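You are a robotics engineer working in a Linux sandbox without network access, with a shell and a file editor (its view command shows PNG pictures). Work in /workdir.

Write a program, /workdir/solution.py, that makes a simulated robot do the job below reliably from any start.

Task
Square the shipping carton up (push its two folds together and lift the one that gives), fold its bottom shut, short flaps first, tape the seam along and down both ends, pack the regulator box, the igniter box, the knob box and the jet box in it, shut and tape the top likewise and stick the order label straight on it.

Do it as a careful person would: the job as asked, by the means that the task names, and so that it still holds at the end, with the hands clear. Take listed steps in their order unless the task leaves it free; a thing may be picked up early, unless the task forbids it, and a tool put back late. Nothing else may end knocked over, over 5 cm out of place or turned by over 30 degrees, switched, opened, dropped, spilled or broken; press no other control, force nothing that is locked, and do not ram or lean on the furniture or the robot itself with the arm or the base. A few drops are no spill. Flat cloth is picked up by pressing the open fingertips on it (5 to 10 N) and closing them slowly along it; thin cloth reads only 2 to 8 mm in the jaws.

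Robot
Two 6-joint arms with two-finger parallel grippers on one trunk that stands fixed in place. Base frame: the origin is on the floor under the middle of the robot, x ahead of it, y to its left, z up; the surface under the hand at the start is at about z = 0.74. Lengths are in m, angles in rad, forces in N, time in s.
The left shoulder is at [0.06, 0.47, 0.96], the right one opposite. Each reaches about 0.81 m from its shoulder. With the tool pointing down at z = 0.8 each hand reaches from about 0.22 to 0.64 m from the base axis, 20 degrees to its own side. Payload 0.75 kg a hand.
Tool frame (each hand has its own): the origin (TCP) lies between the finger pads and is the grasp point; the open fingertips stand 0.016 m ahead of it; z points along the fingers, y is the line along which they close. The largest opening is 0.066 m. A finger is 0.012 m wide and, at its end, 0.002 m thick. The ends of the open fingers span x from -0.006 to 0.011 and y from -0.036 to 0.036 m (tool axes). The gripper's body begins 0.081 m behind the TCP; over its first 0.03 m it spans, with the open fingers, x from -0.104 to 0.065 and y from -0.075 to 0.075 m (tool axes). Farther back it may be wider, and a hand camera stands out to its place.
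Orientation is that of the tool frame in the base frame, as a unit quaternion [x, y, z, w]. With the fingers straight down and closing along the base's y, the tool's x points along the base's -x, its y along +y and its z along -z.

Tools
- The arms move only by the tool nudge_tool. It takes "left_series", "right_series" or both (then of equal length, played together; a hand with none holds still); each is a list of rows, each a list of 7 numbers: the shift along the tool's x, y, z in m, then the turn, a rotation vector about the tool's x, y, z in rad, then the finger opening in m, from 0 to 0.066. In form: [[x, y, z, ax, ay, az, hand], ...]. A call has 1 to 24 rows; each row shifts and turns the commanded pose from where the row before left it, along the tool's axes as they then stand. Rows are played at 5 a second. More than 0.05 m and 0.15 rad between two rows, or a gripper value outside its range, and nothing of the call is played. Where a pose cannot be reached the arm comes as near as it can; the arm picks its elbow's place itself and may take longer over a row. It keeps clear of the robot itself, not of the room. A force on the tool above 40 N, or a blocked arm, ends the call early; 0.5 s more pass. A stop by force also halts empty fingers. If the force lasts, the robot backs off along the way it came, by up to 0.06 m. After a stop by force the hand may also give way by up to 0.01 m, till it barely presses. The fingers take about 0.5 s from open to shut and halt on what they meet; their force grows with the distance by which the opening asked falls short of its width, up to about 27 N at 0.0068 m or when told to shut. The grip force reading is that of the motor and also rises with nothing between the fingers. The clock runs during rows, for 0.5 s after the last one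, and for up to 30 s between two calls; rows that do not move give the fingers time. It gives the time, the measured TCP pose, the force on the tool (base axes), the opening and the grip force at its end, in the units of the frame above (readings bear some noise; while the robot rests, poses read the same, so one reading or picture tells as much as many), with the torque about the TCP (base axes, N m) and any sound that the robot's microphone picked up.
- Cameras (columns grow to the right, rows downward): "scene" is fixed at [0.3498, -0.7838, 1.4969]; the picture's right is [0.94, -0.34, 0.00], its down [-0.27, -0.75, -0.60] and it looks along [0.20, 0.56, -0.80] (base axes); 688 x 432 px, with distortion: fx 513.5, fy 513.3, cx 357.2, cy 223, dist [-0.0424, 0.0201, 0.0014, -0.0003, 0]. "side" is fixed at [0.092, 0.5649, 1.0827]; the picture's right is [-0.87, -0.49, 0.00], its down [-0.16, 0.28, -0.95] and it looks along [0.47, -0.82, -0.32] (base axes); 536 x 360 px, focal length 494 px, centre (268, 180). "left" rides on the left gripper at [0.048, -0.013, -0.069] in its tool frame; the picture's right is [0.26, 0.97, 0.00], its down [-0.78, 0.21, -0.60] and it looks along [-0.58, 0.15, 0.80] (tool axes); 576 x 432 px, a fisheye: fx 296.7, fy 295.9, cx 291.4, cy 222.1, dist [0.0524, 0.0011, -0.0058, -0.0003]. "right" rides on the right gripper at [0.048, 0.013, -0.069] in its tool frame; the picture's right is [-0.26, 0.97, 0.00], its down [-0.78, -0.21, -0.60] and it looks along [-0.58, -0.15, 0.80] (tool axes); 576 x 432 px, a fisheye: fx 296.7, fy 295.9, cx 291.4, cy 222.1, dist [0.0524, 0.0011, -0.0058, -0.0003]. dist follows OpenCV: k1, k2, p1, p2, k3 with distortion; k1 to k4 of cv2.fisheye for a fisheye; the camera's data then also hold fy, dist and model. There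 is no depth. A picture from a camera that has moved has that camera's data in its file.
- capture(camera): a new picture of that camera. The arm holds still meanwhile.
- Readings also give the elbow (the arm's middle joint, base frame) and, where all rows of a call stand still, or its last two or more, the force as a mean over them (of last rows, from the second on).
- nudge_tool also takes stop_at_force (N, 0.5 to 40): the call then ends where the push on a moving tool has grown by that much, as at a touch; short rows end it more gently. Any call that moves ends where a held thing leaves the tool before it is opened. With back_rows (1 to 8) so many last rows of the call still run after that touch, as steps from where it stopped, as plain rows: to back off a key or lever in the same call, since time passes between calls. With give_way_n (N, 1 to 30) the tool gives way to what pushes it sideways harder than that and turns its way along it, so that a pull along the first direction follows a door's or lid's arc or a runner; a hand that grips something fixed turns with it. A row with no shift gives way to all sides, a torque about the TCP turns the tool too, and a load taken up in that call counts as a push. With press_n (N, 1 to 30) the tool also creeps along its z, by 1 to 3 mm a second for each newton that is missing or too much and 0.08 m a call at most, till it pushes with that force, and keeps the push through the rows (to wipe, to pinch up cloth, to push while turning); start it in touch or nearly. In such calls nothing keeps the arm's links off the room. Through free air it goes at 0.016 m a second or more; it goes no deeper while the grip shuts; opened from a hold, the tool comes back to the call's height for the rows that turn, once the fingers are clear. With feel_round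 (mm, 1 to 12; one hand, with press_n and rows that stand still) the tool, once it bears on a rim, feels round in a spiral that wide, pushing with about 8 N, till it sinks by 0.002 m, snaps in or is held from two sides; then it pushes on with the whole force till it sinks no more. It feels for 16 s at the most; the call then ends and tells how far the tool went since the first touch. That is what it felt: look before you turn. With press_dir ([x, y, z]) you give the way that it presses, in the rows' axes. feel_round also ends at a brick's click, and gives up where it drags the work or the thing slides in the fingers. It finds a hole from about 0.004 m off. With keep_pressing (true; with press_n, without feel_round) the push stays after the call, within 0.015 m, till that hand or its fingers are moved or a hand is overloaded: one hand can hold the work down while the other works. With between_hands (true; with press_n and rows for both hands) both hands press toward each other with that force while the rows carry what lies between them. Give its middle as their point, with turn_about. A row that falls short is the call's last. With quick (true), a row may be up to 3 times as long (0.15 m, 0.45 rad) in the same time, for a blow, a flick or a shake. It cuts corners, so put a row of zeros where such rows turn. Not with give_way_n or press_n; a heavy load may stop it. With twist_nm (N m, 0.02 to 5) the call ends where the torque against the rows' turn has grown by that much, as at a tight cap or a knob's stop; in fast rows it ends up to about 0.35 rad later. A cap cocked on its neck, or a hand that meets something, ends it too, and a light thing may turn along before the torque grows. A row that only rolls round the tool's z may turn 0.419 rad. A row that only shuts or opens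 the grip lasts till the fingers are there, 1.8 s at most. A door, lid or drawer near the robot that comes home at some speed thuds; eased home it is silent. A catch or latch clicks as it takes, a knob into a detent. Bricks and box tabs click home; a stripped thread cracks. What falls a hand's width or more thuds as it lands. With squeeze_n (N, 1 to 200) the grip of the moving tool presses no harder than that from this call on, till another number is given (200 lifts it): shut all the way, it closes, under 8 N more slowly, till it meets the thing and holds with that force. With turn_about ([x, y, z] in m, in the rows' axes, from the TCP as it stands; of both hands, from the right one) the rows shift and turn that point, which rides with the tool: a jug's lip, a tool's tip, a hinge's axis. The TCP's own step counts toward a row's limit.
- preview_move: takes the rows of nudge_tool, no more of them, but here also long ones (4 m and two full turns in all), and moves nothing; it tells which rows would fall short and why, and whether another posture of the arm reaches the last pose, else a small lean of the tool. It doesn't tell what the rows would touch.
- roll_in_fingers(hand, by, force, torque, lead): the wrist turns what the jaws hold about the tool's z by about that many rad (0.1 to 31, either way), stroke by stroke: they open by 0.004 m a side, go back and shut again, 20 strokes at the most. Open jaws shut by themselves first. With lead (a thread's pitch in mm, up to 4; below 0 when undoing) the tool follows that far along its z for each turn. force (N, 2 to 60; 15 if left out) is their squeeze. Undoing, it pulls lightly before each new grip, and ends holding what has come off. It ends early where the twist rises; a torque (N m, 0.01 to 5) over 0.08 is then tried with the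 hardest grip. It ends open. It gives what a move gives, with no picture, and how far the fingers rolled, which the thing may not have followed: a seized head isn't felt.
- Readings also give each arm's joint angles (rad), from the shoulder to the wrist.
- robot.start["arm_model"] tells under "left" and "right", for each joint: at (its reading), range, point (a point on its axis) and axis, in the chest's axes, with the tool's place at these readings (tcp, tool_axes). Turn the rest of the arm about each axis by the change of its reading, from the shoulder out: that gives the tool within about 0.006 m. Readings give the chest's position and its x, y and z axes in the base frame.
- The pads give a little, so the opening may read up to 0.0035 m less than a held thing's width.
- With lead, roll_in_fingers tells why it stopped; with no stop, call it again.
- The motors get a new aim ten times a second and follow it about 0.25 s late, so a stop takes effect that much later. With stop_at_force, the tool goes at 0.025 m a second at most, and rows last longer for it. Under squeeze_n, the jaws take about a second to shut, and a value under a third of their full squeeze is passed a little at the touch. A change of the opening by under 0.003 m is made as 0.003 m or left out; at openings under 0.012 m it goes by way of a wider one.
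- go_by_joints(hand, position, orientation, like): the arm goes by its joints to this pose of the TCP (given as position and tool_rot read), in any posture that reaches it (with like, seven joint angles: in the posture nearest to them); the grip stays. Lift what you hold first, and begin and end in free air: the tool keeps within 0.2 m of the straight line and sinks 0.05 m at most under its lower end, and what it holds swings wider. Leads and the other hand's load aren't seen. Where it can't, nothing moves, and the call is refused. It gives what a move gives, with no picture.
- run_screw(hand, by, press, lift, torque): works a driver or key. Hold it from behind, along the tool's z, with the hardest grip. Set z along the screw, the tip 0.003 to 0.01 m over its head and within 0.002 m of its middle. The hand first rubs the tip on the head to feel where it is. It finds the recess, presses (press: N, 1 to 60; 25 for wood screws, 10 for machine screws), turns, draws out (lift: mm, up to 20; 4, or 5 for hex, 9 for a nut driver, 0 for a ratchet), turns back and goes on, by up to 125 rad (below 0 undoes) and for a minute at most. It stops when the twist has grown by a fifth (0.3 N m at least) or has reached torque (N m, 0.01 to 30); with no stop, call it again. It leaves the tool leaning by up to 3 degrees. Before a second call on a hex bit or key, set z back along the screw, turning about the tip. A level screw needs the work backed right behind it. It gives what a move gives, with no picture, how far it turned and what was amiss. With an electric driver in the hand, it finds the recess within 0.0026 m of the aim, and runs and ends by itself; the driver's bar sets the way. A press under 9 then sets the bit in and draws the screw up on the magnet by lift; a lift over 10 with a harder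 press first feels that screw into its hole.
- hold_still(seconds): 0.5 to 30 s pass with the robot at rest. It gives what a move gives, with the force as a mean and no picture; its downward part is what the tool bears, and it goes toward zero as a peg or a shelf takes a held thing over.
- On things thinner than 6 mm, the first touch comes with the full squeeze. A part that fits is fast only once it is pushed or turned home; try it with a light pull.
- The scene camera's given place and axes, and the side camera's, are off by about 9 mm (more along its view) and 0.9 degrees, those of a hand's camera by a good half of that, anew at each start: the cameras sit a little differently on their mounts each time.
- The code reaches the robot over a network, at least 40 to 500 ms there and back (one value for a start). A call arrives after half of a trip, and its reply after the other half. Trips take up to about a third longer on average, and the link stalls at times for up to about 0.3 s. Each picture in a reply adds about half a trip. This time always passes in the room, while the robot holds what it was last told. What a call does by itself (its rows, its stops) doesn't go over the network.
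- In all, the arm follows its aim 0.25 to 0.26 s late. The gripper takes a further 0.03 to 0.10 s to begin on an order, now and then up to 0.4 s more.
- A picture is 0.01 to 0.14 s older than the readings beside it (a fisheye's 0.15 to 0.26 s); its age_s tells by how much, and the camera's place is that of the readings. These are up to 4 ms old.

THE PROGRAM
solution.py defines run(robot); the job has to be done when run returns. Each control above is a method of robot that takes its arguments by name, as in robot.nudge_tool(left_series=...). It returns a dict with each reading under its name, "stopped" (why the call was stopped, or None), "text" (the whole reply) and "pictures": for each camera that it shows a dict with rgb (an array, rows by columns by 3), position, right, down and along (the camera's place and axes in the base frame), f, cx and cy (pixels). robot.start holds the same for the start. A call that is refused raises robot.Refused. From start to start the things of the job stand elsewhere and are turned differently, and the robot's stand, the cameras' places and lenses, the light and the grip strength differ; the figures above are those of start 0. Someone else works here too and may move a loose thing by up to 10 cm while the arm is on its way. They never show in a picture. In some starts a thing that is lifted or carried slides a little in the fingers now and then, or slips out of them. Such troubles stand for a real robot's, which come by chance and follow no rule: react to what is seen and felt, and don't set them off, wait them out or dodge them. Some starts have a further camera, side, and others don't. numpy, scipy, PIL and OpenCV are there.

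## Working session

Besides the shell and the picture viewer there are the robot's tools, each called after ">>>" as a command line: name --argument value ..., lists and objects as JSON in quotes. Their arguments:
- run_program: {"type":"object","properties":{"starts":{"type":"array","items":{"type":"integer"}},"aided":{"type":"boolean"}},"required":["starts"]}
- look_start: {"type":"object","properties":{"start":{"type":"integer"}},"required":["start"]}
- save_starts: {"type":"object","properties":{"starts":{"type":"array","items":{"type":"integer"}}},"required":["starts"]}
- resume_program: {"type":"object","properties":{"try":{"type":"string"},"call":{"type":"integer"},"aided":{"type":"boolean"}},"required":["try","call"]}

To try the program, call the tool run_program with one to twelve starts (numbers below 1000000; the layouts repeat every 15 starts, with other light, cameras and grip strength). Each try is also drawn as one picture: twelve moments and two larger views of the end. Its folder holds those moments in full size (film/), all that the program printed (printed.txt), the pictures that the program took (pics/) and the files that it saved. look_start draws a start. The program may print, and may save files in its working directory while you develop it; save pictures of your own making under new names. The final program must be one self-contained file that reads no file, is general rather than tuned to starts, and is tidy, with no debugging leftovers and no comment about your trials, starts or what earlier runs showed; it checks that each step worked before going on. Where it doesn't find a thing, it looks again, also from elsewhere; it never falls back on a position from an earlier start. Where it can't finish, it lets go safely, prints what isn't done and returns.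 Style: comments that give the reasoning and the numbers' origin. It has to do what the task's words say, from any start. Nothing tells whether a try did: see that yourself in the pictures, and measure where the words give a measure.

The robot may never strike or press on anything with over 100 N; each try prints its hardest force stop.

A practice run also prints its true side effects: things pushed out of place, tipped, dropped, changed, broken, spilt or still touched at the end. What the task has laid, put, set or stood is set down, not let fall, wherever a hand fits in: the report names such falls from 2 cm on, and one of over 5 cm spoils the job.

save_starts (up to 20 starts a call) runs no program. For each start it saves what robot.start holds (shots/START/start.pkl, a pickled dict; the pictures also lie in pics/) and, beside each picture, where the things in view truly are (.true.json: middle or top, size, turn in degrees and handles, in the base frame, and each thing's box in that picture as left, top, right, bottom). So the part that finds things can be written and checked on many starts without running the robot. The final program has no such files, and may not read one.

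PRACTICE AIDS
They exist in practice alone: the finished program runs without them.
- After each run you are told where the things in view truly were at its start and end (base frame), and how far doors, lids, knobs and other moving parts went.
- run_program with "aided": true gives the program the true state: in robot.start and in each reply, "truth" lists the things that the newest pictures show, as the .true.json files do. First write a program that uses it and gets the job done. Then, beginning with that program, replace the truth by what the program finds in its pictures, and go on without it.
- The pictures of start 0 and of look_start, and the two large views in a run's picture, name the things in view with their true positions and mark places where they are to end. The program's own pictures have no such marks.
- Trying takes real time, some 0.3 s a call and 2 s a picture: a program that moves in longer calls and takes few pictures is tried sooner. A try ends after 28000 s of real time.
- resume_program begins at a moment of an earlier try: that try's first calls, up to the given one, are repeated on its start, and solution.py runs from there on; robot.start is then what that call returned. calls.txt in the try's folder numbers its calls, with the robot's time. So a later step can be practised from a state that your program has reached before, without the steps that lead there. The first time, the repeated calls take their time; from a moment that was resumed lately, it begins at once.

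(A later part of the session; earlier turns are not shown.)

```bash
cd /workdir && dev/strip && awk '/^# -+ .*(seeing|vision|pictures)/{f=1} f{print} /things. shapes/{if(f) exit}' solution.py | head -330; grep -n "^# ---" solution.py
```

```text
unused local taping_spot _rig
2375 lines; 0 over 120; 0 over 130; debug words: []
# ------------------------------------------------------------------ vision
# Only the hand cameras are used: they can be put wherever the view is good.
# Each thing is a model of known size whose outline is fitted to colour edges.

def soft(x):
    return 1 / (1 + np.exp(-np.clip(x, -30, 30)))


def tones(rgb):
    """Log ratios R/G and G/B, which shade leaves alone, and the log brightness."""
    c = np.log(rgb + 4)
    return np.stack([c[..., 0] - c[..., 1], c[..., 1] - c[..., 2], c.max(-1)], -1)


def sample(image, pixels):
    """Interpolated values at any array of pixel places; zero outside the picture."""
    flat = pixels.reshape(-1, 2).astype(np.float32)
    sheet = np.resize(flat, (len(flat) // 1000 + 1, 1000, 2))
    values = cv2.remap(image, sheet, None, cv2.INTER_LINEAR).reshape(-1, *image.shape[2:])
    return values[:len(flat)].reshape(*pixels.shape[:-1], *image.shape[2:])


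def grid(xs, ys, z):
    return np.stack(np.broadcast_arrays(np.asarray(xs)[:, None], np.asarray(ys)[None, :], z), -1)


# Colours as log ratios (R/G, G/B) less those of the table top, which takes out the
# light and the camera's cast, each with the distance it may stray off that hue.
COLOURS = {"card": (0.18, 0.16, 0.07), "tape": (0.37, 0.70, 0.13), "paper": (-0.05, -0.18, 0.07),
           "blue": (-0.22, -0.50, 0.12), "red": (0.65, 0.07, 0.13), "green": (-0.36, 0.09, 0.12),
           "yellow": (0.12, 0.58, 0.10)}


class Shot:
    """A picture from a hand's fisheye camera, with the joint angles it was taken at."""

    def __init__(self, arm, picture):
        self.arm, self.q = arm, arm.q.copy()
        self.focal = np.array([picture["f"], picture["fy"]])
        self.centre = np.array([picture["cx"], picture["cy"]])
        self.dist = picture["dist"]
        U, _, V = np.linalg.svd(np.column_stack([picture[k] for k in ("right", "down", "along")]))
        p, R = forward(arm.side, self.q)
        self.mount = R.T @ (picture["position"] - p), R.T @ U @ V
        self.slack = np.zeros(3)
        self.rgb = cv2.GaussianBlur(picture["rgb"].astype(np.float32), (0, 0), 0.8)
        tone = tones(cv2.GaussianBlur(self.rgb, (0, 0), 0.8))
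        self.tone = tone - self.table_tone(tone).astype(np.float32)
        self.brighten(0)

    def brighten(self, by):
        """Raise the log brightness, and tell what is lit: the robot has less than 0.4 of the table's brightness."""
        self.tone[..., 2] += by
        self.lit, self.maps = soft((self.tone[..., 2] + 0.9) / 0.08), {}

    def table_tone(self, tone):
        """Tone of the table top, the brightest yellowish surface in the working area."""
        seen = sample(tone, self.pixels(grid(np.arange(0.31, 0.62, 0.005), np.arange(-0.6, 0.25, 0.005), TABLE)))
        seen = seen[seen[..., 2] > 3.5]   # Darker than 30 of 255, a pixel's hue is mere grain.
        known = self.arm.table_tone
        if known is not None:
            seen = seen[np.linalg.norm(seen[:, :2] - known[:2], axis=1) < 0.1]
            if len(seen) < 300:
                return np.append(known[:2], np.percentile(tone[..., 2], 95))
        if not len(seen):
            raise Trouble("the table is not in view")
        green = seen[:, 2] - np.maximum(seen[:, 0], 0)
        found = np.median(seen[green >= np.percentile(green, 85 if known is None else 50)], axis=0)
        if known is None:
            self.arm.table_tone = found
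        return found

    def camera(self):
        """True place and axes of the camera, by the arm's calibration."""
        p, R = forward(self.arm.side, self.q + self.arm.offset)
        error = self.arm.mount_error
        return p + R @ (self.mount[0] + error[3:]), rot(self.slack) @ R @ rot(error[:3]) @ self.mount[1]

    def bent(self, angle):
        """The fisheye law of cv2.fisheye; beyond 85 degrees its polynomial no longer holds."""
        k, a = self.dist, np.minimum(angle**2, 2.2)
        return angle * (1 + a * (k[0] + a * (k[1] + a * (k[2] + a * k[3]))))

    def pixels(self, points):
        p, R = self.camera()
        v = (points - p) @ R
        r = np.hypot(v[..., 0], v[..., 1]) + 1e-12
        return v[..., :2] * (self.bent(np.arctan2(r, v[..., 2])) / r)[..., None] * self.focal + self.centre

    def rays(self, pixels):
        m = (pixels - self.centre) / self.focal
        r = np.linalg.norm(m, axis=-1, keepdims=True) + 1e-12
        angles = np.linspace(0, 1.6, 200)
        a = np.interp(r, self.bent(angles), angles)
        return np.concatenate([m / r * np.sin(a), np.cos(a)], -1) @ self.camera()[1].T

    def colour(self, name):
        """For each pixel, how surely (0 to 1) it has this colour."""
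        if name not in self.maps:
            a, b, bright = np.moveaxis(self.tone, -1, 0)
            if name == "table":
                like = soft((0.07 - np.hypot(a, b)) / 0.012) * soft((bright + 0.7) / 0.08)
            else:
                ca, cb, stray = COLOURS[name]
                size = np.hypot(ca, cb)
                along, off = (a * ca + b * cb) / size**2, np.abs(a * cb - b * ca) / size
                floor = {"paper": -0.45, "tape": -1.8}.get(name, -1.3)   # the least log brightness that it has in shade
                like = (soft((along - 0.5) / 0.1) * soft((stray * (1 + 0.5 * np.maximum(along, 0)) - off) / 0.015)
                        * soft((bright - floor) / 0.08))
            self.maps[name] = like.astype(np.float32)
        return self.maps[name]

    def share(self, name, points):
        """Of those points that the robot does not hide: the share with this colour, and their count."""
        pixels = self.pixels(points)
        seen = sample(self.lit, pixels) > 0.5
        return (sample(self.colour(name), pixels)[seen] > 0.5).mean() if seen.any() else 0.0, seen.sum()

    def silhouette(self, rim):
        """The mask of all faces, given by the pixels along their edges."""
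        mask = np.zeros(self.lit.shape, np.uint8)
        for face in np.round(np.clip(rim, -2000, 2000) * 8).astype(np.int32):
            cv2.fillPoly(mask, [face.reshape(-1, 2)], 255, shift=3)
        return cv2.morphologyEx(mask, cv2.MORPH_CLOSE, np.ones((9, 9)))   # The slots between flaps do not show.

    def outline(self, thing, pose=None):
        """Which of a thing's edge points lie on its outline here, their pixels and outward normals."""
        rim = self.pixels(thing.rim(pose))
        mask = self.silhouette(rim)
        along = np.gradient(rim, axis=2)
        normal = (along / (np.linalg.norm(along, axis=-1, keepdims=True) + 1e-9))[..., ::-1] * [1, -1]
        ahead, behind = sample(mask, rim + 2 * normal) > 127, sample(mask, rim - 2 * normal) > 127
        good = (ahead != behind) & (rim > 4).all(-1) & (rim < np.array(mask.shape[::-1]) - 5).all(-1)
        good[:, :, [0, -1]] = False
        index, rim = np.flatnonzero(good), rim.reshape(-1, 2)
        index = index[np.unique(np.round(rim[index] / 4), axis=0, return_index=True)[1]]
        return index, rim[index], np.where(ahead[..., None], -normal, normal).reshape(-1, 2)[index]

    def straddle(self, thing, width, pose=None):
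        """Points (2, n, 3) that lie 'width' inside and outside a thing's outline; 60 pairs at the most."""
        index, pixels, normals = self.outline(thing, pose)
        thin = slice(None, None, len(index) // 60 + 1)
        points = thing.rim(pose).reshape(-1, 3)[index[thin]]
        out = self.rays(pixels[thin] + normals[thin]) - self.rays(pixels[thin])
        out *= width / np.linalg.norm(out, axis=1, keepdims=True)
        return np.array([points - out, points + out])

    def contrast(self, thing, pairs):
        """For sets of such points: the share of pairs with the thing's colour inside and another outside."""
        if pairs.shape[2] < 8:
            return np.zeros(len(pairs))
        pixels, own = self.pixels(pairs), self.colour(thing.colour)
        other = (1 - own) * (1 if thing.colour == "paper" else self.lit)
        return (sample(own, pixels[:, 0]) * sample(other, pixels[:, 1])).sum(1) / max(pairs.shape[2], 30)

    def edges(self, thing, pixels, normals, reach):
        """Along each normal: the offset in pixels at which the thing's colour ends, and how clearly."""
        steps, rows = np.arange(-reach - 5, reach + 6), np.arange(len(pixels))
        line = pixels[:, None] + normals[:, None] * steps[:, None]
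        own, rgb = sample(self.colour(thing.colour), line), sample(self.rgb, line)

        def mean(values, first, last):
            return np.mean([values[:, 5 + d:6 + d + 2 * reach] for d in range(first, last + 1)], axis=0)

        jump = mean(rgb, -3, -2) - mean(rgb, 2, 3)
        size = np.linalg.norm(jump, axis=-1)
        score = mean(own, -4, -2) * (1 - mean(own, 2, 5)) * size / (size + 10) * (1 - 0.3 * (steps[5:-5] / reach)**2)
        if thing.colour != "paper":  # An edge against black is a finger, except on the black label feeder.
            score *= mean(sample(self.lit, line), 3, 5)
        best = score.argmax(1)
        profile = np.einsum("nkc,nc->nk", rgb[rows[:, None], best[:, None] + np.arange(1, 10)], jump[rows, best])
        slope = np.maximum(-np.diff(profile), 0)**3 + 1e-9
        return steps[5 + best] + slope @ (np.arange(8) - 3.5) / slope.sum(1), score[rows, best]


class Thing:
    """A model made of flat faces. Its pose is x, y, a heading in degrees and any further shape values."""

    def __init__(self, name, colour, shape, pose, z=TABLE, detail=12, swing=40, bulk=np.zeros((0, 4, 3)), heart=None):
        self.name, self.colour, self.shape, self.z, self.detail = name, colour, shape, z, detail
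        self.pose, self.swing = np.array(pose, float), swing   # swing: how far a search tries other headings
        self.bulk, self.heart = bulk, heart   # parts of other colours; where its own is densest, if not in the middle

    @property
    def centre(self):
        return level(self.pose, self.z)

    @property
    def axes(self):
        return turn(Z, self.pose[2])

    def altered(self, index, values):
        """A copy with some values of the pose changed."""
        other = copy.copy(self)
        other.pose = self.pose.copy()
        other.pose[index] = values
        return other

    def faces(self, pose=None):
        pose = self.pose if pose is None else pose
        return self.shape(*pose[3:]) @ turn(Z, pose[2]).T + level(pose, self.z)

    def solid(self):
        return np.concatenate([self.faces(), self.bulk @ self.axes.T + self.centre])

    def rim(self, pose=None):
        faces, s = self.faces(pose), np.linspace(0, 1, self.detail)[:, None]
        return faces[:, :, None] * (1 - s) + np.roll(faces, -1, 1)[:, :, None] * s


def seek(shots, thing, spot, heart, step):
    """Try poses that put a thing's heart within five steps of a spot, and keep the one with the best contrast."""
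    radius = np.linalg.norm((thing.shape(*thing.pose[3:]) - heart)[..., :2], axis=-1).max()
    shifts = grid(np.arange(-5, 6) * step, np.arange(-5, 6) * step, 0).reshape(-1, 1, 1, 3)
    best = 0, thing.pose
    turns = int(np.radians(thing.swing) * radius / step) + 1   # so many that its far end moves by a step each time
    for course in thing.pose[2] + np.linspace(-1, 1, 2 * turns + 1) * thing.swing:
        pose = np.array([*(spot - turn(Z, course) @ heart)[:2], course, *thing.pose[3:]])
        score = sum(shot.contrast(thing, shot.straddle(thing, 0.8 * step, pose) + shifts) for shot in shots)
        if score.max() > best[0]:
            best = score.max(), pose + np.pad(shifts[score.argmax(), 0, 0, :2], (0, len(pose) - 2))
    thing.pose = best[1]


def align(shot, things):
    """Turn a camera whose arm is not yet calibrated (it may be 7 degrees off) onto the known things."""
    place, axes = shot.camera()
    tilts = np.radians(np.arange(-7, 7.1))
    turns = np.array(list(product(tilts, tilts, tilts[1::2]))) @ axes.T
    matrices = Rotation.from_rotvec(turns).as_matrix()[:, None]
    score = 0
    for thing in things:
        pairs = shot.straddle(thing, 0.016 * np.linalg.norm(thing.centre - place))   # about one step of 1 degree wide
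        score = score + shot.contrast(thing, place + (pairs - place) @ matrices)
    if np.max(score) > 0.3:
        shot.slack[:] = turns[score.argmax()]
    return np.max(score) > 0.3


def adjust(pairs, unknowns, reaches=(8, 4, 3)):
    """Move the unknowns until each thing's outline lies on the edges in its shots.

    pairs: (shot, thing). unknowns: (array to change in place, its likely value, its spread).
    reaches: how many pixels far the edges are sought in each round of least squares.
    Returns for each pair the count of points that fit and the count that the robot does not hide."""
    slots = [(array, i, np.broadcast_to(likely, array.shape)[i], np.broadcast_to(spread, array.shape)[i])
             for array, likely, spread in unknowns for i in range(len(array))]
    for reach in reaches:
        rows, misfit, tally = [np.eye(len(slots))], [[(a[i] - likely) / spread for a, i, likely, spread in slots]], []
        for shot, thing in pairs:
            index, pixels, normals = shot.outline(thing)
            if len(index) < 8:
                tally.append((0, 0))
                continue
            offset, clear = shot.edges(thing, pixels, normals, reach)
            fits = (clear > 0.2) & (np.abs(offset) < 2)
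            tally.append((fits.sum(), (fits | (sample(shot.lit, pixels - 3 * normals) > 0.5)).sum()))
            # Errors of neighbouring points go together, so each counts as good to 3 pixels only.
            weight = np.sqrt(clear * (clear > 0.2) / (1 + (3 * offset / reach)**2)) / 3
            slopes = np.zeros((len(index), len(slots)))
            for j, (array, i, _, spread) in enumerate(slots):
                if any(array is a for a in (thing.pose, shot.slack, shot.arm.offset, shot.arm.mount_error)):
                    array[i] += 1e-3 * spread
                    slopes[:, j] = ((shot.pixels(thing.rim().reshape(-1, 3)[index]) - pixels) * normals).sum(1) / 1e-3
                    array[i] -= 1e-3 * spread
            rows.append(slopes * weight[:, None])
            misfit.append(-offset * weight)
        change = np.linalg.lstsq(np.vstack(rows), -np.concatenate(misfit), rcond=None)[0]
        for (array, i, _, spread), d in zip(slots, change):
            array[i] += d * spread
    return np.array(tally)


def loose(thing):
    """A thing's pose as an unknown for adjust(), hardly tied to its present value."""
    return thing.pose, thing.pose.copy(), [0.03, 0.03, 15, 4, 6, 6, 6, 6][:len(thing.pose)]


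def refine(shots, thing, reaches=(8, 4, 3)):
    """Fit a thing's pose. Returns the share of its visible outline that fits, and how many points do."""
    fits, shown = adjust([(shot, thing) for shot in shots], [loose(thing)], reaches).sum(0)
    return fits / max(shown, 1), fits


def find(shots, thing, zone):
    """Look for a thing anywhere in a zone (x from, to, y from, to): where its colour is densest,
    the outline is tried. Returns what refine() gives for the best place."""
    faces = thing.shape(*thing.pose[3:])
    low, high = faces.min((0, 1)), faces.max((0, 1))
    size, start = (high - low)[:2].min(), thing.pose.copy()
    heart = (low + high) / 2 if thing.heart is None else thing.heart
    points = grid(np.arange(*zone[:2], 0.005), np.arange(*zone[2:], 0.005), thing.z + heart[2])
    votes = sum(sample(shot.colour(thing.colour), shot.pixels(points)) for shot in shots)
    votes = cv2.GaussianBlur(votes, (0, 0), 0.35 * size / 0.005, borderType=cv2.BORDER_CONSTANT)
    best = (0, 0), start
    for _ in range(3):
        peak = points.reshape(-1, 3)[votes.argmax()]
        if votes.max() < 0.08 or best[0][0] > 0.7:
            break
        votes[np.linalg.norm(points - peak, axis=-1) < 0.6 * size] = 0
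        thing.pose, step = start.copy(), np.clip(size / 16, 0.004, 0.012)
        seek(shots, thing, peak, heart, step)
        fit = refine(shots, thing, (12, 8, 4, 3) if step > 0.006 else (6, 4, 3))
        best = max(best, (fit, thing.pose.copy()), key=lambda b: b[0][0] * b[0][1])
    thing.pose = best[1]
    return best[0]


def calibrate(shots, things, slack):
    """Fit the arms' joint offsets, their cameras' mounts and the things' poses to all shots at once.

    The spreads are the robot's stated errors. Each shot may turn by 'slack' (rad) on its own account."""
    arms = list(dict.fromkeys(shot.arm for shot in shots))
    unknowns = ([(arm.offset, 0, np.radians([0.7, 0.5, 0.5, 2.5, 2.5, 2.5])) for arm in arms]
                + [(arm.mount_error, 0, [0.008] * 3 + [0.0035] * 3) for arm in arms]
                + [(shot.slack, 0, slack) for shot in shots if slack] + [loose(thing) for thing in things])
    tally = adjust(list(product(shots, things)), unknowns, (10, 6) if slack > 0.005 else (5, 3))
    return tally.reshape(len(shots), -1, 2)


# ------------------------------------------------------- the things' shapes
27:# ---------------------------------------------------------------- geometry
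111:# -------------------------------------------------------------- kinematics
169:# ------------------------------------------------------------------ vision
489:# ------------------------------------------------------- the things' shapes
638:# ------------------------------------------------------------------ motion
1000:# ------------------------------------------------------- finding the things
1160:# ------------------------------------------------------ erecting the carton
1465:# ------------------------------------------------------------ folding flaps
1624:# ------------------------------------------------------------------- taping
1954:# ---------------------------------------------------------------- the boxes
2248:# ---------------------------------------------------------------- the label
2323:# ------------------------------------------------------------------ the job
```

>>> run_program --starts '[1000,1001,1002,1003,1004,1005,1006,1007,1008,1009,1010,1011]' --aided false

```text
start 1000: the program ran to its end; ended at 1819 s after 726 calls; force stops 0; side effects: none; picture: runs/114_start1000/film.png
truly, at the start (base frame, m): shipping carton middle [0.448, -0.143, 0.742], turned -92.0 degrees; regulator box middle [0.369, 0.103, 0.759], turned -36.0 degrees; shipping carton inside top [0.403, -0.141, 0.828], turned -92.0 degrees; igniter box middle [0.41, 0.286, 0.755], turned -32.0 degrees; knob box middle [0.475, 0.046, 0.759], turned 136.0 degrees; jet box middle [0.562, 0.074, 0.753], turned 86.0 degrees; order label middle [0.537, 0.233, 0.815], turned -107.0 degrees; shipping carton left bottom flap middle [0.359, -0.105, 0.749], turned to 0.0 degrees (shut 90.0, open 0.0); shipping carton front bottom flap middle [0.354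, -0.14, 0.742], turned to 0.0 degrees (shut 90.0, open 0.0); shipping carton left wall middle [0.449, -0.108, 0.749], turned to 2.0 degrees (shut 90.0, open 0.0); shipping carton back bottom flap middle [0.348, -0.309, 0.752], turned to 0.0 degrees (shut 90.0, open 0.0); label feeder middle [0.562, 0.226, 0.777], turned -107.0 degrees; shipping carton back wall middle [0.442, -0.313, 0.752], turned to 178.0 degrees (shut 90.0, open 0.0); shipping carton left top flap middle [0.539, -0.111, 0.749], turned to 0.0 degrees (shut 90.0, open 0.0); shipping carton right bottom flap middle [0.351, -0.345, 0.745], turned to -0.0 degrees (shut 90.0, open 0.0); shipping carton front top flap middle [0.542, -0.146, 0.742], turned to 0.0 degrees (shut 90.0, open 0.0)
truly, at the end (base frame, m): shipping carton middle [0.455, -0.006, 0.792], turned -41.0 degrees; regulator box middle [0.449, -0.11, 0.766], turned 49.0 degrees; shipping carton inside top [0.398, -0.072, 0.748], turned -41.0 degrees; igniter box middle [0.448, -0.116, 0.8], turned -131.0 degrees; knob box middle [0.39, -0.067, 0.764], turned 139.0 degrees; jet box middle [0.396, -0.069, 0.796], turned 140.0 degrees; order label middle [0.424, -0.04, 0.845], turned -131.0 degrees; rack post middle [0.489, 0.493, 0.806], turned -90.0 degrees; rack post middle [0.489, 0.443, 0.806], turned -90.0 degrees; brass thumb nut middle [0.36, 0.493, 0.761], turned -90.0 degrees; brass thumb nut middle [0.416, 0.493, 0.761], turned -90.0 degrees; brass thumb nut middle [0.304, 0.493, 0.761], turned -90.0 degrees; short burner tube middle [0.39, 0.564, 0.749], turned -89.0 degrees; parts board middle [0.399, 0.469, 0.753], turned -90.0 degrees
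truly, parts that move: shipping carton left bottom flap turns from 90 (shut) to 0 (open) degrees: 0 at the start, 0 to 158.2 on the way, 89.7 at the end; shipping carton front bottom flap turns from 90 (shut) to 0 (open) degrees: 0 at the start, -2.6 to 90.3 on the way, 90 at the end; shipping carton left wall turns from 90 (shut) to 0 (open) degrees: 2 at the start, 2 to 135 on the way, 88 at the end; shipping carton back bottom flap turns from 90 (shut) to 0 (open) degrees: 0 at the start, -0.9 to 90.3 on the way, 90 at the end; shipping carton back wall turns from 90 (shut) to 0 (open) degrees: 178 at the start, 45 to 178 on the way, 92 at the end; shipping carton left top flap turns from 90 (shut) to 0 (open) degrees: 0 at the start, 0 to 163 on the way, 91.7 at the end; shipping carton right bottom flap turns from 90 (shut) to 0 (open) degrees: -0 at the start, -0 to 157.2 on the way, 89.7 at the end; shipping carton front top flap turns from 90 (shut) to 0 (open) degrees: 0 at the start, -55.1 to 90.3 on the way, 90.3 at the end
Mishap in 'stand it bottom up': the right hand cannot reach
Mishap in 'stand it bottom up': the right hand cannot reach

start 1001: the program ran to its end; ended at 1891 s after 753 calls; force stops 0; side effects: none; picture: runs/114_start1001/film.png
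truly, at the start (base frame, m): shipping carton middle [0.419, -0.263, 0.742], turned -84.0 degrees; regulator box middle [0.398, -0.045, 0.759], turned 137.0 degrees; shipping carton inside top [0.374, -0.267, 0.828], turned -84.0 degrees; igniter box middle [0.47, 0.119, 0.755], turned -91.0 degrees; knob box middle [0.497, -0.049, 0.759], turned 96.0 degrees; jet box middle [0.335, 0.115, 0.753], turned -176.0 degrees; order label middle [0.574, 0.042, 0.815], turned -90.0 degrees; shipping carton back wall middle [0.436, -0.432, 0.752], turned to 178.0 degrees (shut 90.0, open 0.0); shipping carton back bottom flap middle [0.342, -0.441, 0.752], turned to 0.0 degrees (shut 90.0, open 0.0); shipping carton right wall middle [0.439, -0.467, 0.745], turned to 2.0 degrees (shut 90.0, open 0.0); shipping carton right bottom flap middle [0.35, -0.476, 0.745], turned to -0.0 degrees (shut 90.0, open 0.0); shipping carton back top flap middle [0.529, -0.423, 0.752], turned to 0.0 degrees (shut 90.0, open 0.0); shipping carton front bottom flap middle [0.325, -0.272, 0.742], turned to 0.0 degrees (shut 90.0, open 0.0); shipping carton right top flap middle [0.529, -0.458, 0.745], turned to -0.0 degrees (shut 90.0, open 0.0); shipping carton left wall middle [0.415, -0.228, 0.749], turned to 2.0 degrees (shut 90.0, open 0.0); shipping carton left bottom flap middle [0.326, -0.237, 0.749], turned to 0.0 degrees (shut 90.0, open 0.0)
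truly, at the end (base frame, m): shipping carton middle [0.465, -0.003, 0.792], turned -44.0 degrees; regulator box middle [0.455, -0.108, 0.766], turned -133.0 degrees; igniter box middle [0.45, -0.106, 0.8], turned -134.0 degrees; knob box middle [0.399, -0.061, 0.764], turned 47.0 degrees; jet box middle [0.401, -0.061, 0.796], turned -42.0 degrees; order label middle [0.436, -0.031, 0.845], turned -135.0 degrees; rack post middle [0.489, 0.343, 0.806], turned -90.0 degrees; short burner tube middle [0.39, 0.524, 0.749], turned -90.0 degrees; brass thumb nut middle [0.36, 0.393, 0.761], turned -90.0 degrees; short burner tube middle [0.39, 0.464, 0.749], turned -89.0 degrees; brass thumb nut middle [0.416, 0.393, 0.761], turned -90.0 degrees
truly, parts that move: shipping carton back wall turns from 90 (shut) to 0 (open) degrees: 178 at the start, 45 to 178 on the way, 92.1 at the end; shipping carton back bottom flap turns from 90 (shut) to 0 (open) degrees: 0 at the start, -1 to 90.3 on the way, 90 at the end; shipping carton right wall turns from 90 (shut) to 0 (open) degrees: 2 at the start, 2 to 135 on the way, 87.9 at the end; shipping carton right bottom flap turns from 90 (shut) to 0 (open) degrees: -0 at the start, -0 to 156.9 on the way, 89.7 at the end; shipping carton back top flap turns from 90 (shut) to 0 (open) degrees: 0 at the start, -49.1 to 90.3 on the way, 89.7 at the end; shipping carton front bottom flap turns from 90 (shut) to 0 (open) degrees: 0 at the start, -2.6 to 90.3 on the way, 90 at the end; shipping carton right top flap turns from 90 (shut) to 0 (open) degrees: -0 at the start, -0 to 105.4 on the way, 90 at the end; shipping carton left wall turns from 90 (shut) to 0 (open) degrees: 2 at the start, 2 to 135 on the way, 87.9 at the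 end
Mishap in 'pack the jet box': the jet box was not gripped

start 1002: the program ran to its end; ended at 1543 s after 662 calls; force stops 0; side effects: none; picture: runs/114_start1002/film.png
truly, at the start (base frame, m): shipping carton middle [0.383, -0.103, 0.742], turned -81.0 degrees; regulator box middle [0.384, 0.077, 0.759], turned -101.0 degrees; shipping carton inside top [0.339, -0.11, 0.828], turned -81.0 degrees; igniter box middle [0.414, 0.276, 0.755], turned -82.0 degrees; knob box middle [0.55, 0.029, 0.759], turned 5.0 degrees; jet box middle [0.409, 0.191, 0.753], turned -116.0 degrees; order label middle [0.572, 0.134, 0.815], turned -88.0 degrees; shipping carton front bottom flap middle [0.29, -0.118, 0.742], turned to 0.0 degrees (shut 90.0, open 0.0); shipping carton left bottom flap middle [0.289, -0.082, 0.749], turned to 0.0 degrees (shut 90.0, open 0.0); shipping carton left wall middle [0.377, -0.068, 0.749], turned to 2.0 degrees (shut 90.0, open 0.0); shipping carton back bottom flap middle [0.318, -0.285, 0.752], turned to 0.0 degrees (shut 90.0, open 0.0); shipping carton back wall middle [0.41, -0.27, 0.752], turned to 178.0 degrees (shut 90.0, open 0.0); shipping carton right bottom flap middle [0.327, -0.319, 0.745], turned to -0.0 degrees (shut 90.0, open 0.0); shipping carton left top flap middle [0.466, -0.054, 0.749], turned to 0.0 degrees (shut 90.0, open 0.0); shipping carton front top flap middle [0.476, -0.088, 0.742], turned to 0.0 degrees (shut 90.0, open 0.0); shipping carton right wall middle [0.416, -0.305, 0.745], turned to 2.0 degrees (shut 90.0, open 0.0)
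truly, at the end (base frame, m): shipping carton middle [0.462, -0.002, 0.792], turned -41.0 degrees; regulator box middle [0.457, -0.11, 0.766], turned 50.0 degrees; shipping carton inside top [0.406, -0.067, 0.748], turned -41.0 degrees; igniter box middle [0.458, -0.11, 0.8], turned -130.0 degrees; knob box middle [0.399, -0.061, 0.764], turned -41.0 degrees; jet box middle [0.401, -0.066, 0.796], turned -42.0 degrees; order label middle [0.436, -0.036, 0.845], turned -132.0 degrees; rack post middle [0.489, 0.493, 0.806], turned -90.0 degrees; rack post middle [0.489, 0.443, 0.806], turned -90.0 degrees; brass thumb nut middle [0.36, 0.493, 0.761], turned -90.0 degrees; brass thumb nut middle [0.416, 0.493, 0.761], turned -90.0 degrees; brass thumb nut middle [0.304, 0.493, 0.761], turned -90.0 degrees; short burner tube middle [0.39, 0.564, 0.749], turned -89.0 degrees; parts board middle [0.399, 0.469, 0.753], turned -90.0 degrees
truly, parts that move: shipping carton front bottom flap turns from 90 (shut) to 0 (open) degrees: 0 at the start, -2.5 to 90.3 on the way, 90 at the end; shipping carton left bottom flap turns from 90 (shut) to 0 (open) degrees: 0 at the start, 0 to 160.5 on the way, 89.7 at the end; shipping carton left wall turns from 90 (shut) to 0 (open) degrees: 2 at the start, 2 to 135 on the way, 87.8 at the end; shipping carton back bottom flap turns from 90 (shut) to 0 (open) degrees: 0 at the start, -3 to 90.3 on the way, 90 at the end; shipping carton back wall turns from 90 (shut) to 0 (open) degrees: 178 at the start, 45 to 178 on the way, 92.2 at the end; shipping carton right bottom flap turns from 90 (shut) to 0 (open) degrees: -0 at the start, -0 to 159.4 on the way, 89.7 at the end; shipping carton left top flap turns from 90 (shut)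 to 0 (open) degrees: 0 at the start, 0 to 152.7 on the way, 90 at the end; shipping carton front top flap turns from 90 (shut) to 0 (open) degrees: 0 at the start, -55.4 to 90.3 on the way, 90.3 at the end

start 1003: the program ran to its end; ended at 1514 s after 646 calls; force stops 0; side effects: none; picture: runs/114_start1003/film.png
truly, at the start (base frame, m): shipping carton middle [0.497, -0.247, 0.742], turned -107.0 degrees; regulator box middle [0.402, -0.04, 0.759], turned -92.0 degrees; shipping carton inside top [0.454, -0.234, 0.828], turned -107.0 degrees; igniter box middle [0.379, 0.078, 0.755], turned 89.0 degrees; knob box middle [0.462, 0.196, 0.759], turned 114.0 degrees; jet box middle [0.562, 0.179, 0.753], turned 103.0 degrees; order label middle [0.575, 0.039, 0.815], turned -98.0 degrees; shipping carton left bottom flap middle [0.421, -0.188, 0.749], turned to 0.0 degrees (shut 90.0, open 0.0); shipping carton front bottom flap middle [0.407, -0.22, 0.742], turned to 0.0 degrees (shut 90.0, open 0.0); shipping carton left wall middle [0.507, -0.213, 0.749], turned to 2.0 degrees (shut 90.0, open 0.0); shipping carton back bottom flap middle [0.359, -0.383, 0.752], turned to 0.0 degrees (shut 90.0, open 0.0); label feeder middle [0.6, 0.036, 0.777], turned -98.0 degrees; shipping carton right bottom flap middle [0.353, -0.418, 0.745], turned to -0.0 degrees (shut 90.0, open 0.0); shipping carton back wall middle [0.449, -0.41, 0.752], turned to 178.0 degrees (shut 90.0, open 0.0); shipping carton left top flap middle [0.593, -0.239, 0.749], turned to 0.0 degrees (shut 90.0, open 0.0); shipping carton front top flap middle [0.587, -0.273, 0.742], turned to 0.0 degrees (shut 90.0, open 0.0)
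truly, at the end (base frame, m): shipping carton middle [0.45, -0.014, 0.792], turned -42.0 degrees; regulator box middle [0.439, -0.121, 0.766], turned -132.0 degrees; shipping carton inside top [0.392, -0.078, 0.748], turned -42.0 degrees; igniter box middle [0.439, -0.117, 0.8], turned 49.0 degrees; knob box middle [0.384, -0.069, 0.764], turned -131.0 degrees; jet box middle [0.386, -0.076, 0.796], turned 139.0 degrees; order label middle [0.419, -0.046, 0.845], turned -133.0 degrees; rack post middle [0.489, 0.393, 0.806], turned -90.0 degrees; rack post middle [0.489, 0.343, 0.806], turned -90.0 degrees; short burner tube middle [0.39, 0.524, 0.749], turned -90.0 degrees; brass thumb nut middle [0.36, 0.393, 0.761], turned -90.0 degrees; short burner tube middle [0.39, 0.464, 0.749], turned -89.0 degrees; brass thumb nut middle [0.416, 0.393, 0.761], turned -90.0 degrees
truly, parts that move: shipping carton left bottom flap turns from 90 (shut) to 0 (open) degrees: 0 at the start, 0 to 169.5 on the way, 89.7 at the end; shipping carton front bottom flap turns from 90 (shut) to 0 (open) degrees: 0 at the start, -2.6 to 90.3 on the way, 90 at the end; shipping carton left wall turns from 90 (shut) to 0 (open) degrees: 2 at the start, 2 to 135 on the way, 87.9 at the end; shipping carton back bottom flap turns from 90 (shut) to 0 (open) degrees: 0 at the start, -0.4 to 90.3 on the way, 90 at the end; shipping carton right bottom flap turns from 90 (shut) to 0 (open) degrees: -0 at the start, -0 to 156.1 on the way, 89.7 at the end; shipping carton back wall turns from 90 (shut) to 0 (open) degrees: 178 at the start, 45 to 178 on the way, 92.1 at the end; shipping carton left top flap turns from 90 (shut) to 0 (open) degrees: 0 at the start, 0 to 157.8 on the way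, 90.7 at the end; shipping carton front top flap turns from 90 (shut) to 0 (open) degrees: 0 at the start, -52 to 90.3 on the way, 90.3 at the end
Mishap in 'fold the short bottom flaps': stopped in row 3 (right hand): the held thing left the tool; the commanded pose is now the measured one

start 1004: the program ran to its end; ended at 1570 s after 625 calls; force stops 0; side effects: none; picture: runs/114_start1004/film.png
truly, at the start (base frame, m): shipping carton middle [0.428, -0.145, 0.742], turned -71.0 degrees; regulator box middle [0.356, 0.224, 0.759], turned 67.0 degrees; shipping carton inside top [0.386, -0.159, 0.828], turned -71.0 degrees; igniter box middle [0.318, 0.096, 0.755], turned 166.0 degrees; knob box middle [0.45, 0.053, 0.759], turned -161.0 degrees; jet box middle [0.475, 0.161, 0.753], turned -37.0 degrees; order label middle [0.576, 0.143, 0.815], turned -98.0 degrees; shipping carton left bottom flap middle [0.331, -0.14, 0.749], turned to 0.0 degrees (shut 90.0, open 0.0); shipping carton left wall middle [0.417, -0.112, 0.749], turned to 2.0 degrees (shut 90.0, open 0.0); shipping carton front bottom flap middle [0.339, -0.175, 0.742], turned to 0.0 degrees (shut 90.0, open 0.0); label feeder middle [0.602, 0.139, 0.777], turned -98.0 degrees; shipping carton left top flap middle [0.502, -0.083, 0.749], turned to 0.0 degrees (shut 90.0, open 0.0); shipping carton front top flap middle [0.517, -0.115, 0.742], turned to 0.0 degrees (shut 90.0, open 0.0); rack post middle [0.489, 0.443, 0.806], turned -90.0 degrees; shipping carton back bottom flap middle [0.394, -0.336, 0.752], turned to 0.0 degrees (shut 90.0, open 0.0); shipping carton back wall middle [0.483, -0.306, 0.752], turned to 178.0 degrees (shut 90.0, open 0.0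)
truly, at the end (base frame, m): shipping carton middle [0.457, -0.002, 0.792], turned -42.0 degrees; regulator box middle [0.443, -0.108, 0.766], turned 47.0 degrees; shipping carton inside top [0.399, -0.067, 0.748], turned -42.0 degrees; igniter box middle [0.446, -0.108, 0.8], turned -133.0 degrees; knob box middle [0.389, -0.059, 0.764], turned 47.0 degrees; jet box middle [0.396, -0.064, 0.796], turned -43.0 degrees; order label middle [0.429, -0.035, 0.845], turned -132.0 degrees; rack post middle [0.489, 0.493, 0.806], turned -90.0 degrees; rack post middle [0.489, 0.443, 0.806], turned -90.0 degrees
truly, parts that move: shipping carton left bottom flap turns from 90 (shut) to 0 (open) degrees: 0 at the start, 0 to 160.3 on the way, 89.7 at the end; shipping carton left wall turns from 90 (shut) to 0 (open) degrees: 2 at the start, 2 to 135 on the way, 87.9 at the end; shipping carton front bottom flap turns from 90 (shut) to 0 (open) degrees: 0 at the start, -2.6 to 90.3 on the way, 90 at the end; shipping carton left top flap turns from 90 (shut) to 0 (open) degrees: 0 at the start, 0 to 158.9 on the way, 90 at the end; shipping carton front top flap turns from 90 (shut) to 0 (open) degrees: 0 at the start, -52.6 to 90.3 on the way, 90.3 at the end; shipping carton back bottom flap turns from 90 (shut) to 0 (open) degrees: 0 at the start, -2.2 to 90.4 on the way, 90 at the end; shipping carton back wall turns from 90 (shut) to 0 (open) degrees: 178 at the start, 45 to 178 on the way, 92.1 at the end; shipping carton right bottom flap turns from 90 (shut) to 0 (open) degrees: -0 at the start, -0 to 162.5 on the way, 89.7 at the end

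start 1005: the program ran to its end; ended at 2013 s after 790 calls; force stops 0; side effects: none; picture: runs/114_start1005/film.png
truly, at the start (base frame, m): regulator box middle [0.443, 0.027, 0.759], turned 161.0 degrees; shipping carton inside top [0.526, -0.256, 0.828], turned -93.0 degrees; igniter box middle [0.352, 0.095, 0.755], turned -6.0 degrees; knob box middle [0.566, -0.071, 0.759], turned -98.0 degrees; jet box middle [0.452, 0.194, 0.753], turned 140.0 degrees; order label middle [0.542, 0.068, 0.815], turned -92.0 degrees; label feeder middle [0.568, 0.068, 0.777], turned -92.0 degrees; shipping carton left bottom flap middle [0.482, -0.219, 0.749], turned to 0.0 degrees (shut 90.0, open 0.0); shipping carton front bottom flap middle [0.476, -0.254, 0.742], turned to 0.0 degrees (shut 90.0, open 0.0); shipping carton back bottom flap middle [0.467, -0.423, 0.752], turned to 0.0 degrees (shut 90.0, open 0.0); shipping carton left wall middle [0.572, -0.224, 0.749], turned to 2.0 degrees (shut 90.0, open 0.0); shipping carton right bottom flap middle [0.469, -0.459, 0.745], turned to -0.0 degrees (shut 90.0, open 0.0); rack post middle [0.539, 0.343, 0.806], turned -90.0 degrees; shipping carton back wall middle [0.561, -0.428, 0.752], turned to 178.0 degrees (shut 90.0, open 0.0); brass thumb nut middle [0.354, 0.393, 0.761], turned -90.0 degrees; parts board middle [0.449, 0.369, 0.753], turned -90.0 degrees
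truly, at the end (base frame, m): shipping carton middle [0.46, -0.007, 0.792], turned -44.0 degrees; regulator box middle [0.445, -0.114, 0.766], turned -134.0 degrees; shipping carton inside top [0.4, -0.069, 0.748], turned -44.0 degrees; igniter box middle [0.449, -0.112, 0.8], turned -133.0 degrees; knob box middle [0.393, -0.063, 0.764], turned -134.0 degrees; jet box middle [0.399, -0.07, 0.796], turned 136.0 degrees; order label middle [0.429, -0.032, 0.845], turned -135.0 degrees; rack post middle [0.539, 0.393, 0.806], turned -90.0 degrees; brass thumb nut middle [0.354, 0.393, 0.761], turned -90.0 degrees
truly, parts that move: shipping carton left bottom flap turns from 90 (shut) to 0 (open) degrees: 0 at the start, 0 to 153.8 on the way, 89.7 at the end; shipping carton front bottom flap turns from 90 (shut) to 0 (open) degrees: 0 at the start, -2.5 to 90.3 on the way, 90 at the end; shipping carton back bottom flap turns from 90 (shut) to 0 (open) degrees: 0 at the start, -1.6 to 90.4 on the way, 90 at the end; shipping carton left wall turns from 90 (shut) to 0 (open) degrees: 2 at the start, 2 to 135 on the way, 87.8 at the end; shipping carton right bottom flap turns from 90 (shut) to 0 (open) degrees: -0 at the start, -0 to 168.5 on the way, 89.7 at the end; shipping carton back wall turns from 90 (shut) to 0 (open) degrees: 178 at the start, 45 to 178 on the way, 92.2 at the end; shipping carton right wall turns from 90 (shut) to 0 (open) degrees: 2 at the start, 2 to 135 on the way, 87.8 at the end; shipping carton right top flap turns from 90 (shut) to 0 (open) degrees: -0 at the start, -0.7 to 105.4 on the way, 90 at the end
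Mishap in 'shut and tape the bottom': stopped in row 8 (right hand): the held thing left the tool; the commanded pose is now the measured one

start 1006: the program ran to its end; ended at 1478 s after 713 calls; force stops 0; side effects: none; picture: runs/114_start1006/film.png
truly, at the start (base frame, m): shipping carton middle [0.404, -0.049, 0.742], turned -91.0 degrees; regulator box middle [0.357, 0.283, 0.759], turned -21.0 degrees; shipping carton inside top [0.36, -0.048, 0.828], turned -91.0 degrees; igniter box middle [0.485, 0.325, 0.755], turned 178.0 degrees; knob box middle [0.428, 0.171, 0.759], turned 69.0 degrees; jet box middle [0.328, 0.143, 0.753], turned 31.0 degrees; order label middle [0.567, 0.304, 0.815], turned -99.0 degrees; shipping carton left bottom flap middle [0.315, -0.011, 0.749], turned to 0.0 degrees (shut 90.0, open 0.0); shipping carton left wall middle [0.405, -0.013, 0.749], turned to 2.0 degrees (shut 90.0, open 0.0); shipping carton front bottom flap middle [0.311, -0.046, 0.742], turned to 0.0 degrees (shut 90.0, open 0.0); shipping carton left top flap middle [0.495, -0.016, 0.749], turned to 0.0 degrees (shut 90.0, open 0.0); shipping carton front top flap middle [0.498, -0.051, 0.742], turned to 0.0 degrees (shut 90.0, open 0.0); shipping carton back bottom flap middle [0.307, -0.216, 0.752], turned to 0.0 degrees (shut 90.0, open 0.0); shipping carton back wall middle [0.4, -0.218, 0.752], turned to 178.0 degrees (shut 90.0, open 0.0); shipping carton right bottom flap middle [0.31, -0.251, 0.745], turned to -0.0 degrees (shut 90.0, open 0.0); shipping carton right wall middle [0.4, -0.254, 0.745], turned to 2.0 degrees (shut 90.0, open 0.0)
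truly, at the end (base frame, m): shipping carton middle [0.461, -0.005, 0.792], turned -44.0 degrees; regulator box middle [0.447, -0.112, 0.766], turned -133.0 degrees; shipping carton inside top [0.4, -0.067, 0.748], turned -44.0 degrees; igniter box middle [0.448, -0.114, 0.8], turned -134.0 degrees; knob box middle [0.393, -0.061, 0.764], turned 136.0 degrees; jet box middle [0.398, -0.064, 0.796], turned -43.0 degrees; order label middle [0.433, -0.038, 0.845], turned -135.0 degrees; rack post middle [0.489, 0.543, 0.806], turned -90.0 degrees; rack post middle [0.489, 0.593, 0.806], turned -90.0 degrees; brass thumb nut middle [0.36, 0.593, 0.761], turned -90.0 degrees; brass thumb nut middle [0.416, 0.593, 0.761], turned -90.0 degrees; brass thumb nut middle [0.304, 0.593, 0.761], turned -90.0 degrees
truly, parts that move: shipping carton left bottom flap turns from 90 (shut) to 0 (open) degrees: 0 at the start, 0 to 159.3 on the way, 89.7 at the end; shipping carton left wall turns from 90 (shut) to 0 (open) degrees: 2 at the start, 2 to 135 on the way, 87.9 at the end; shipping carton front bottom flap turns from 90 (shut) to 0 (open) degrees: 0 at the start, -2.5 to 90.3 on the way, 90 at the end; shipping carton left top flap turns from 90 (shut) to 0 (open) degrees: 0 at the start, 0 to 160.9 on the way, 90 at the end; shipping carton front top flap turns from 90 (shut) to 0 (open) degrees: 0 at the start, -51.2 to 90.3 on the way, 90.3 at the end; shipping carton back bottom flap turns from 90 (shut) to 0 (open) degrees: 0 at the start, -0.4 to 90.3 on the way, 90 at the end; shipping carton back wall turns from 90 (shut) to 0 (open) degrees: 178 at the start, 45 to 178 on the way, 92.1 at the end; shipping carton right bottom flap turns from 90 (shut) to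 0 (open) degrees: -0 at the start, -0 to 156.9 on the way, 89.7 at the end
Mishap in 'pack the knob box': the knob box was not gripped

start 1007: the program ran to its end; ended at 1590 s after 658 calls; force stops 0; side effects: none; picture: runs/114_start1007/film.png
truly, at the start (base frame, m): regulator box middle [0.328, 0.07, 0.759], turned 77.0 degrees; shipping carton inside top [0.409, -0.184, 0.828], turned -90.0 degrees; igniter box middle [0.388, 0.163, 0.755], turned 3.0 degrees; knob box middle [0.499, -0.021, 0.759], turned -141.0 degrees; jet box middle [0.477, 0.196, 0.753], turned -156.0 degrees; order label middle [0.574, 0.092, 0.815], turned -90.0 degrees; shipping carton front bottom flap middle [0.36, -0.184, 0.742], turned to 0.0 degrees (shut 90.0, open 0.0); shipping carton left bottom flap middle [0.364, -0.148, 0.749], turned to 0.0 degrees (shut 90.0, open 0.0); shipping carton left wall middle [0.454, -0.148, 0.749], turned to 2.0 degrees (shut 90.0, open 0.0); shipping carton back bottom flap middle [0.36, -0.353, 0.752], turned to 0.0 degrees (shut 90.0, open 0.0); shipping carton back wall middle [0.454, -0.353, 0.752], turned to 178.0 degrees (shut 90.0, open 0.0); shipping carton right bottom flap middle [0.364, -0.389, 0.745], turned to -0.0 degrees (shut 90.0, open 0.0); shipping carton right wall middle [0.454, -0.389, 0.745], turned to 2.0 degrees (shut 90.0, open 0.0); shipping carton front top flap middle [0.548, -0.184, 0.742], turned to 0.0 degrees (shut 90.0, open 0.0); shipping carton left top flap middle [0.544, -0.148, 0.749], turned to 0.0 degrees (shut 90.0, open 0.0); shipping carton back top flap middle [0.548, -0.353, 0.752], turned to 0.0 degrees (shut 90.0, open 0.0)
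truly, at the end (base frame, m): shipping carton middle [0.446, -0.007, 0.792], turned -40.0 degrees; regulator box middle [0.442, -0.113, 0.766], turned -130.0 degrees; shipping carton inside top [0.391, -0.074, 0.748], turned -40.0 degrees; igniter box middle [0.446, -0.115, 0.8], turned -130.0 degrees; knob box middle [0.384, -0.066, 0.764], turned -131.0 degrees; jet box middle [0.387, -0.071, 0.796], turned -41.0 degrees; order label middle [0.418, -0.036, 0.845], turned -131.0 degrees; rack post middle [0.489, 0.443, 0.806], turned -90.0 degrees; rack post middle [0.489, 0.393, 0.806], turned -90.0 degrees; brass thumb nut middle [0.36, 0.443, 0.761], turned -90.0 degrees; brass thumb nut middle [0.416, 0.443, 0.761], turned -90.0 degrees; brass thumb nut middle [0.304, 0.443, 0.761], turned -90.0 degrees; short burner tube middle [0.39, 0.514, 0.749], turned -89.0 degrees; short burner tube middle [0.39, 0.574, 0.749], turned -90.0 degrees
truly, parts that move: shipping carton front bottom flap turns from 90 (shut) to 0 (open) degrees: 0 at the start, -2.4 to 90.4 on the way, 90 at the end; shipping carton left bottom flap turns from 90 (shut) to 0 (open) degrees: 0 at the start, 0 to 154.7 on the way, 89.7 at the end; shipping carton left wall turns from 90 (shut) to 0 (open) degrees: 2 at the start, 2 to 135 on the way, 88 at the end; shipping carton back bottom flap turns from 90 (shut) to 0 (open) degrees: 0 at the start, -1.9 to 90.4 on the way, 90 at the end; shipping carton back wall turns from 90 (shut) to 0 (open) degrees: 178 at the start, 45 to 178 on the way, 92 at the end; shipping carton right bottom flap turns from 90 (shut) to 0 (open) degrees: -0 at the start, -0 to 162.4 on the way, 89.7 at the end; shipping carton right wall turns from 90 (shut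) to 0 (open) degrees: 2 at the start, 2 to 135 on the way, 88 at the end; shipping carton front top flap turns from 90 (shut) to 0 (open) degrees: 0 at the start, -53.1 to 90.3 on the way, 90.3 at the end
Mishap in 'make room': stopped in row 7 (left hand): the held thing left the tool; the commanded pose is now the measured one

start 1008: the program ran to its end; ended at 1409 s after 669 calls; force stops 0; side effects: none; picture: runs/114_start1008/film.png
truly, at the start (base frame, m): shipping carton middle [0.454, -0.134, 0.742], turned -90.0 degrees; regulator box middle [0.306, 0.097, 0.759], turned -164.0 degrees; shipping carton inside top [0.409, -0.134, 0.828], turned -90.0 degrees; igniter box middle [0.399, 0.242, 0.755], turned -28.0 degrees; knob box middle [0.455, 0.037, 0.759], turned 141.0 degrees; jet box middle [0.523, 0.246, 0.753], turned -146.0 degrees; order label middle [0.574, 0.142, 0.815], turned -90.0 degrees; shipping carton left bottom flap middle [0.364, -0.098, 0.749], turned to 0.0 degrees (shut 90.0, open 0.0); shipping carton front bottom flap middle [0.36, -0.134, 0.742], turned to 0.0 degrees (shut 90.0, open 0.0); shipping carton left wall middle [0.454, -0.098, 0.749], turned to 2.0 degrees (shut 90.0, open 0.0); shipping carton back bottom flap middle [0.36, -0.303, 0.752], turned to 0.0 degrees (shut 90.0, open 0.0); label feeder middle [0.6, 0.141, 0.777], turned -90.0 degrees; shipping carton back wall middle [0.454, -0.303, 0.752], turned to 178.0 degrees (shut 90.0, open 0.0); shipping carton right bottom flap middle [0.364, -0.339, 0.745], turned to -0.0 degrees (shut 90.0, open 0.0); rack post middle [0.489, 0.443, 0.806], turned -90.0 degrees; shipping carton left top flap middle [0.544, -0.098, 0.749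], turned to 0.0 degrees (shut 90.0, open 0.0)
truly, at the end (base frame, m): shipping carton middle [0.45, -0.008, 0.792], turned -41.0 degrees; regulator box middle [0.446, -0.117, 0.766], turned 49.0 degrees; shipping carton inside top [0.394, -0.074, 0.748], turned -41.0 degrees; igniter box middle [0.44, -0.113, 0.8], turned 49.0 degrees; knob box middle [0.386, -0.067, 0.764], turned -130.0 degrees; jet box middle [0.391, -0.072, 0.796], turned -41.0 degrees; order label middle [0.424, -0.039, 0.845], turned -131.0 degrees; rack post middle [0.489, 0.493, 0.806], turned -90.0 degrees; rack post middle [0.489, 0.443, 0.806], turned -90.0 degrees; brass thumb nut middle [0.36, 0.493, 0.761], turned -90.0 degrees; brass thumb nut middle [0.416, 0.493, 0.761], turned -90.0 degrees; brass thumb nut middle [0.304, 0.493, 0.761], turned -90.0 degrees; short burner tube middle [0.39, 0.564, 0.749], turned -89.0 degrees; parts board middle [0.399, 0.469, 0.753], turned -90.0 degrees
truly, parts that move: shipping carton left bottom flap turns from 90 (shut) to 0 (open) degrees: 0 at the start, 0 to 155.8 on the way, 89.7 at the end; shipping carton front bottom flap turns from 90 (shut) to 0 (open) degrees: 0 at the start, -2.4 to 90.3 on the way, 90 at the end; shipping carton left wall turns from 90 (shut) to 0 (open) degrees: 2 at the start, 2 to 135 on the way, 87.9 at the end; shipping carton back bottom flap turns from 90 (shut) to 0 (open) degrees: 0 at the start, -1.5 to 90.3 on the way, 90 at the end; shipping carton back wall turns from 90 (shut) to 0 (open) degrees: 178 at the start, 45 to 178 on the way, 92.1 at the end; shipping carton right bottom flap turns from 90 (shut) to 0 (open) degrees: -0 at the start, -0 to 159.1 on the way, 89.7 at the end; shipping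 carton left top flap turns from 90 (shut) to 0 (open) degrees: 0 at the start, 0 to 160.5 on the way, 91 at the end; shipping carton front top flap turns from 90 (shut) to 0 (open) degrees: 0 at the start, -53.5 to 90.3 on the way, 90.3 at the end
Mishap in 'make room': the regulator box was not gripped

start 1009: the program ran to its end; ended at 579 s after 262 calls; force stops 0; side effects: none; picture: runs/114_start1009/film.png
truly, at the start (base frame, m): shipping carton middle [0.504, -0.134, 0.742], turned -90.0 degrees; regulator box middle [0.425, 0.059, 0.759], turned 41.0 degrees; shipping carton inside top [0.459, -0.134, 0.828], turned -90.0 degrees; igniter box middle [0.354, 0.223, 0.755], turned -17.0 degrees; knob box middle [0.532, 0.149, 0.759], turned 177.0 degrees; jet box middle [0.513, 0.256, 0.753], turned 31.0 degrees; order label middle [0.624, 0.142, 0.815], turned -90.0 degrees; shipping carton left bottom flap middle [0.414, -0.098, 0.749], turned to 0.0 degrees (shut 90.0, open 0.0); shipping carton front bottom flap middle [0.41, -0.134, 0.742], turned to 0.0 degrees (shut 90.0, open 0.0); shipping carton left wall middle [0.504, -0.098, 0.749], turned to 2.0 degrees (shut 90.0, open 0.0); shipping carton back bottom flap middle [0.41, -0.303, 0.752], turned to 0.0 degrees (shut 90.0, open 0.0); shipping carton right bottom flap middle [0.414, -0.339, 0.745], turned to -0.0 degrees (shut 90.0, open 0.0); shipping carton left top flap middle [0.594, -0.098, 0.749], turned to 0.0 degrees (shut 90.0, open 0.0); shipping carton back wall middle [0.504, -0.303, 0.752], turned to 178.0 degrees (shut 90.0, open 0.0); rack post middle [0.539, 0.443, 0.806], turned -90.0 degrees; shipping carton front top flap middle [0.598, -0.134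, 0.742], turned to 0.0 degrees (shut 90.0, open 0.0)
truly, at the end (base frame, m): shipping carton middle [0.314, -0.117, 0.876], turned -91.0 degrees; regulator box middle [0.436, 0.195, 0.759], turned 150.0 degrees; shipping carton inside top [0.401, -0.118, 0.921], turned -91.0 degrees; igniter box middle [0.354, 0.223, 0.755], turned -17.0 degrees; knob box middle [0.532, 0.149, 0.759], turned 177.0 degrees; jet box middle [0.513, 0.256, 0.753], turned 31.0 degrees; order label middle [0.624, 0.142, 0.815], turned -90.0 degrees; shipping carton right bottom flap middle [0.399, -0.241, 0.966], turned to -0.0 degrees (shut 90.0, open 0.0); shipping carton right wall middle [0.399, -0.241, 0.876], turned to 89.5 degrees (shut 90.0, open 0.0); rack post middle [0.539, 0.493, 0.806], turned -90.0 degrees; brass thumb nut middle [0.354, 0.493, 0.761], turned -90.0 degrees; rack post middle [0.539, 0.443, 0.806], turned -90.0 degrees; brass thumb nut middle [0.41, 0.493, 0.761], turned -90.0 degrees; brass thumb nut middle [0.466, 0.493, 0.761], turned -90.0 degrees
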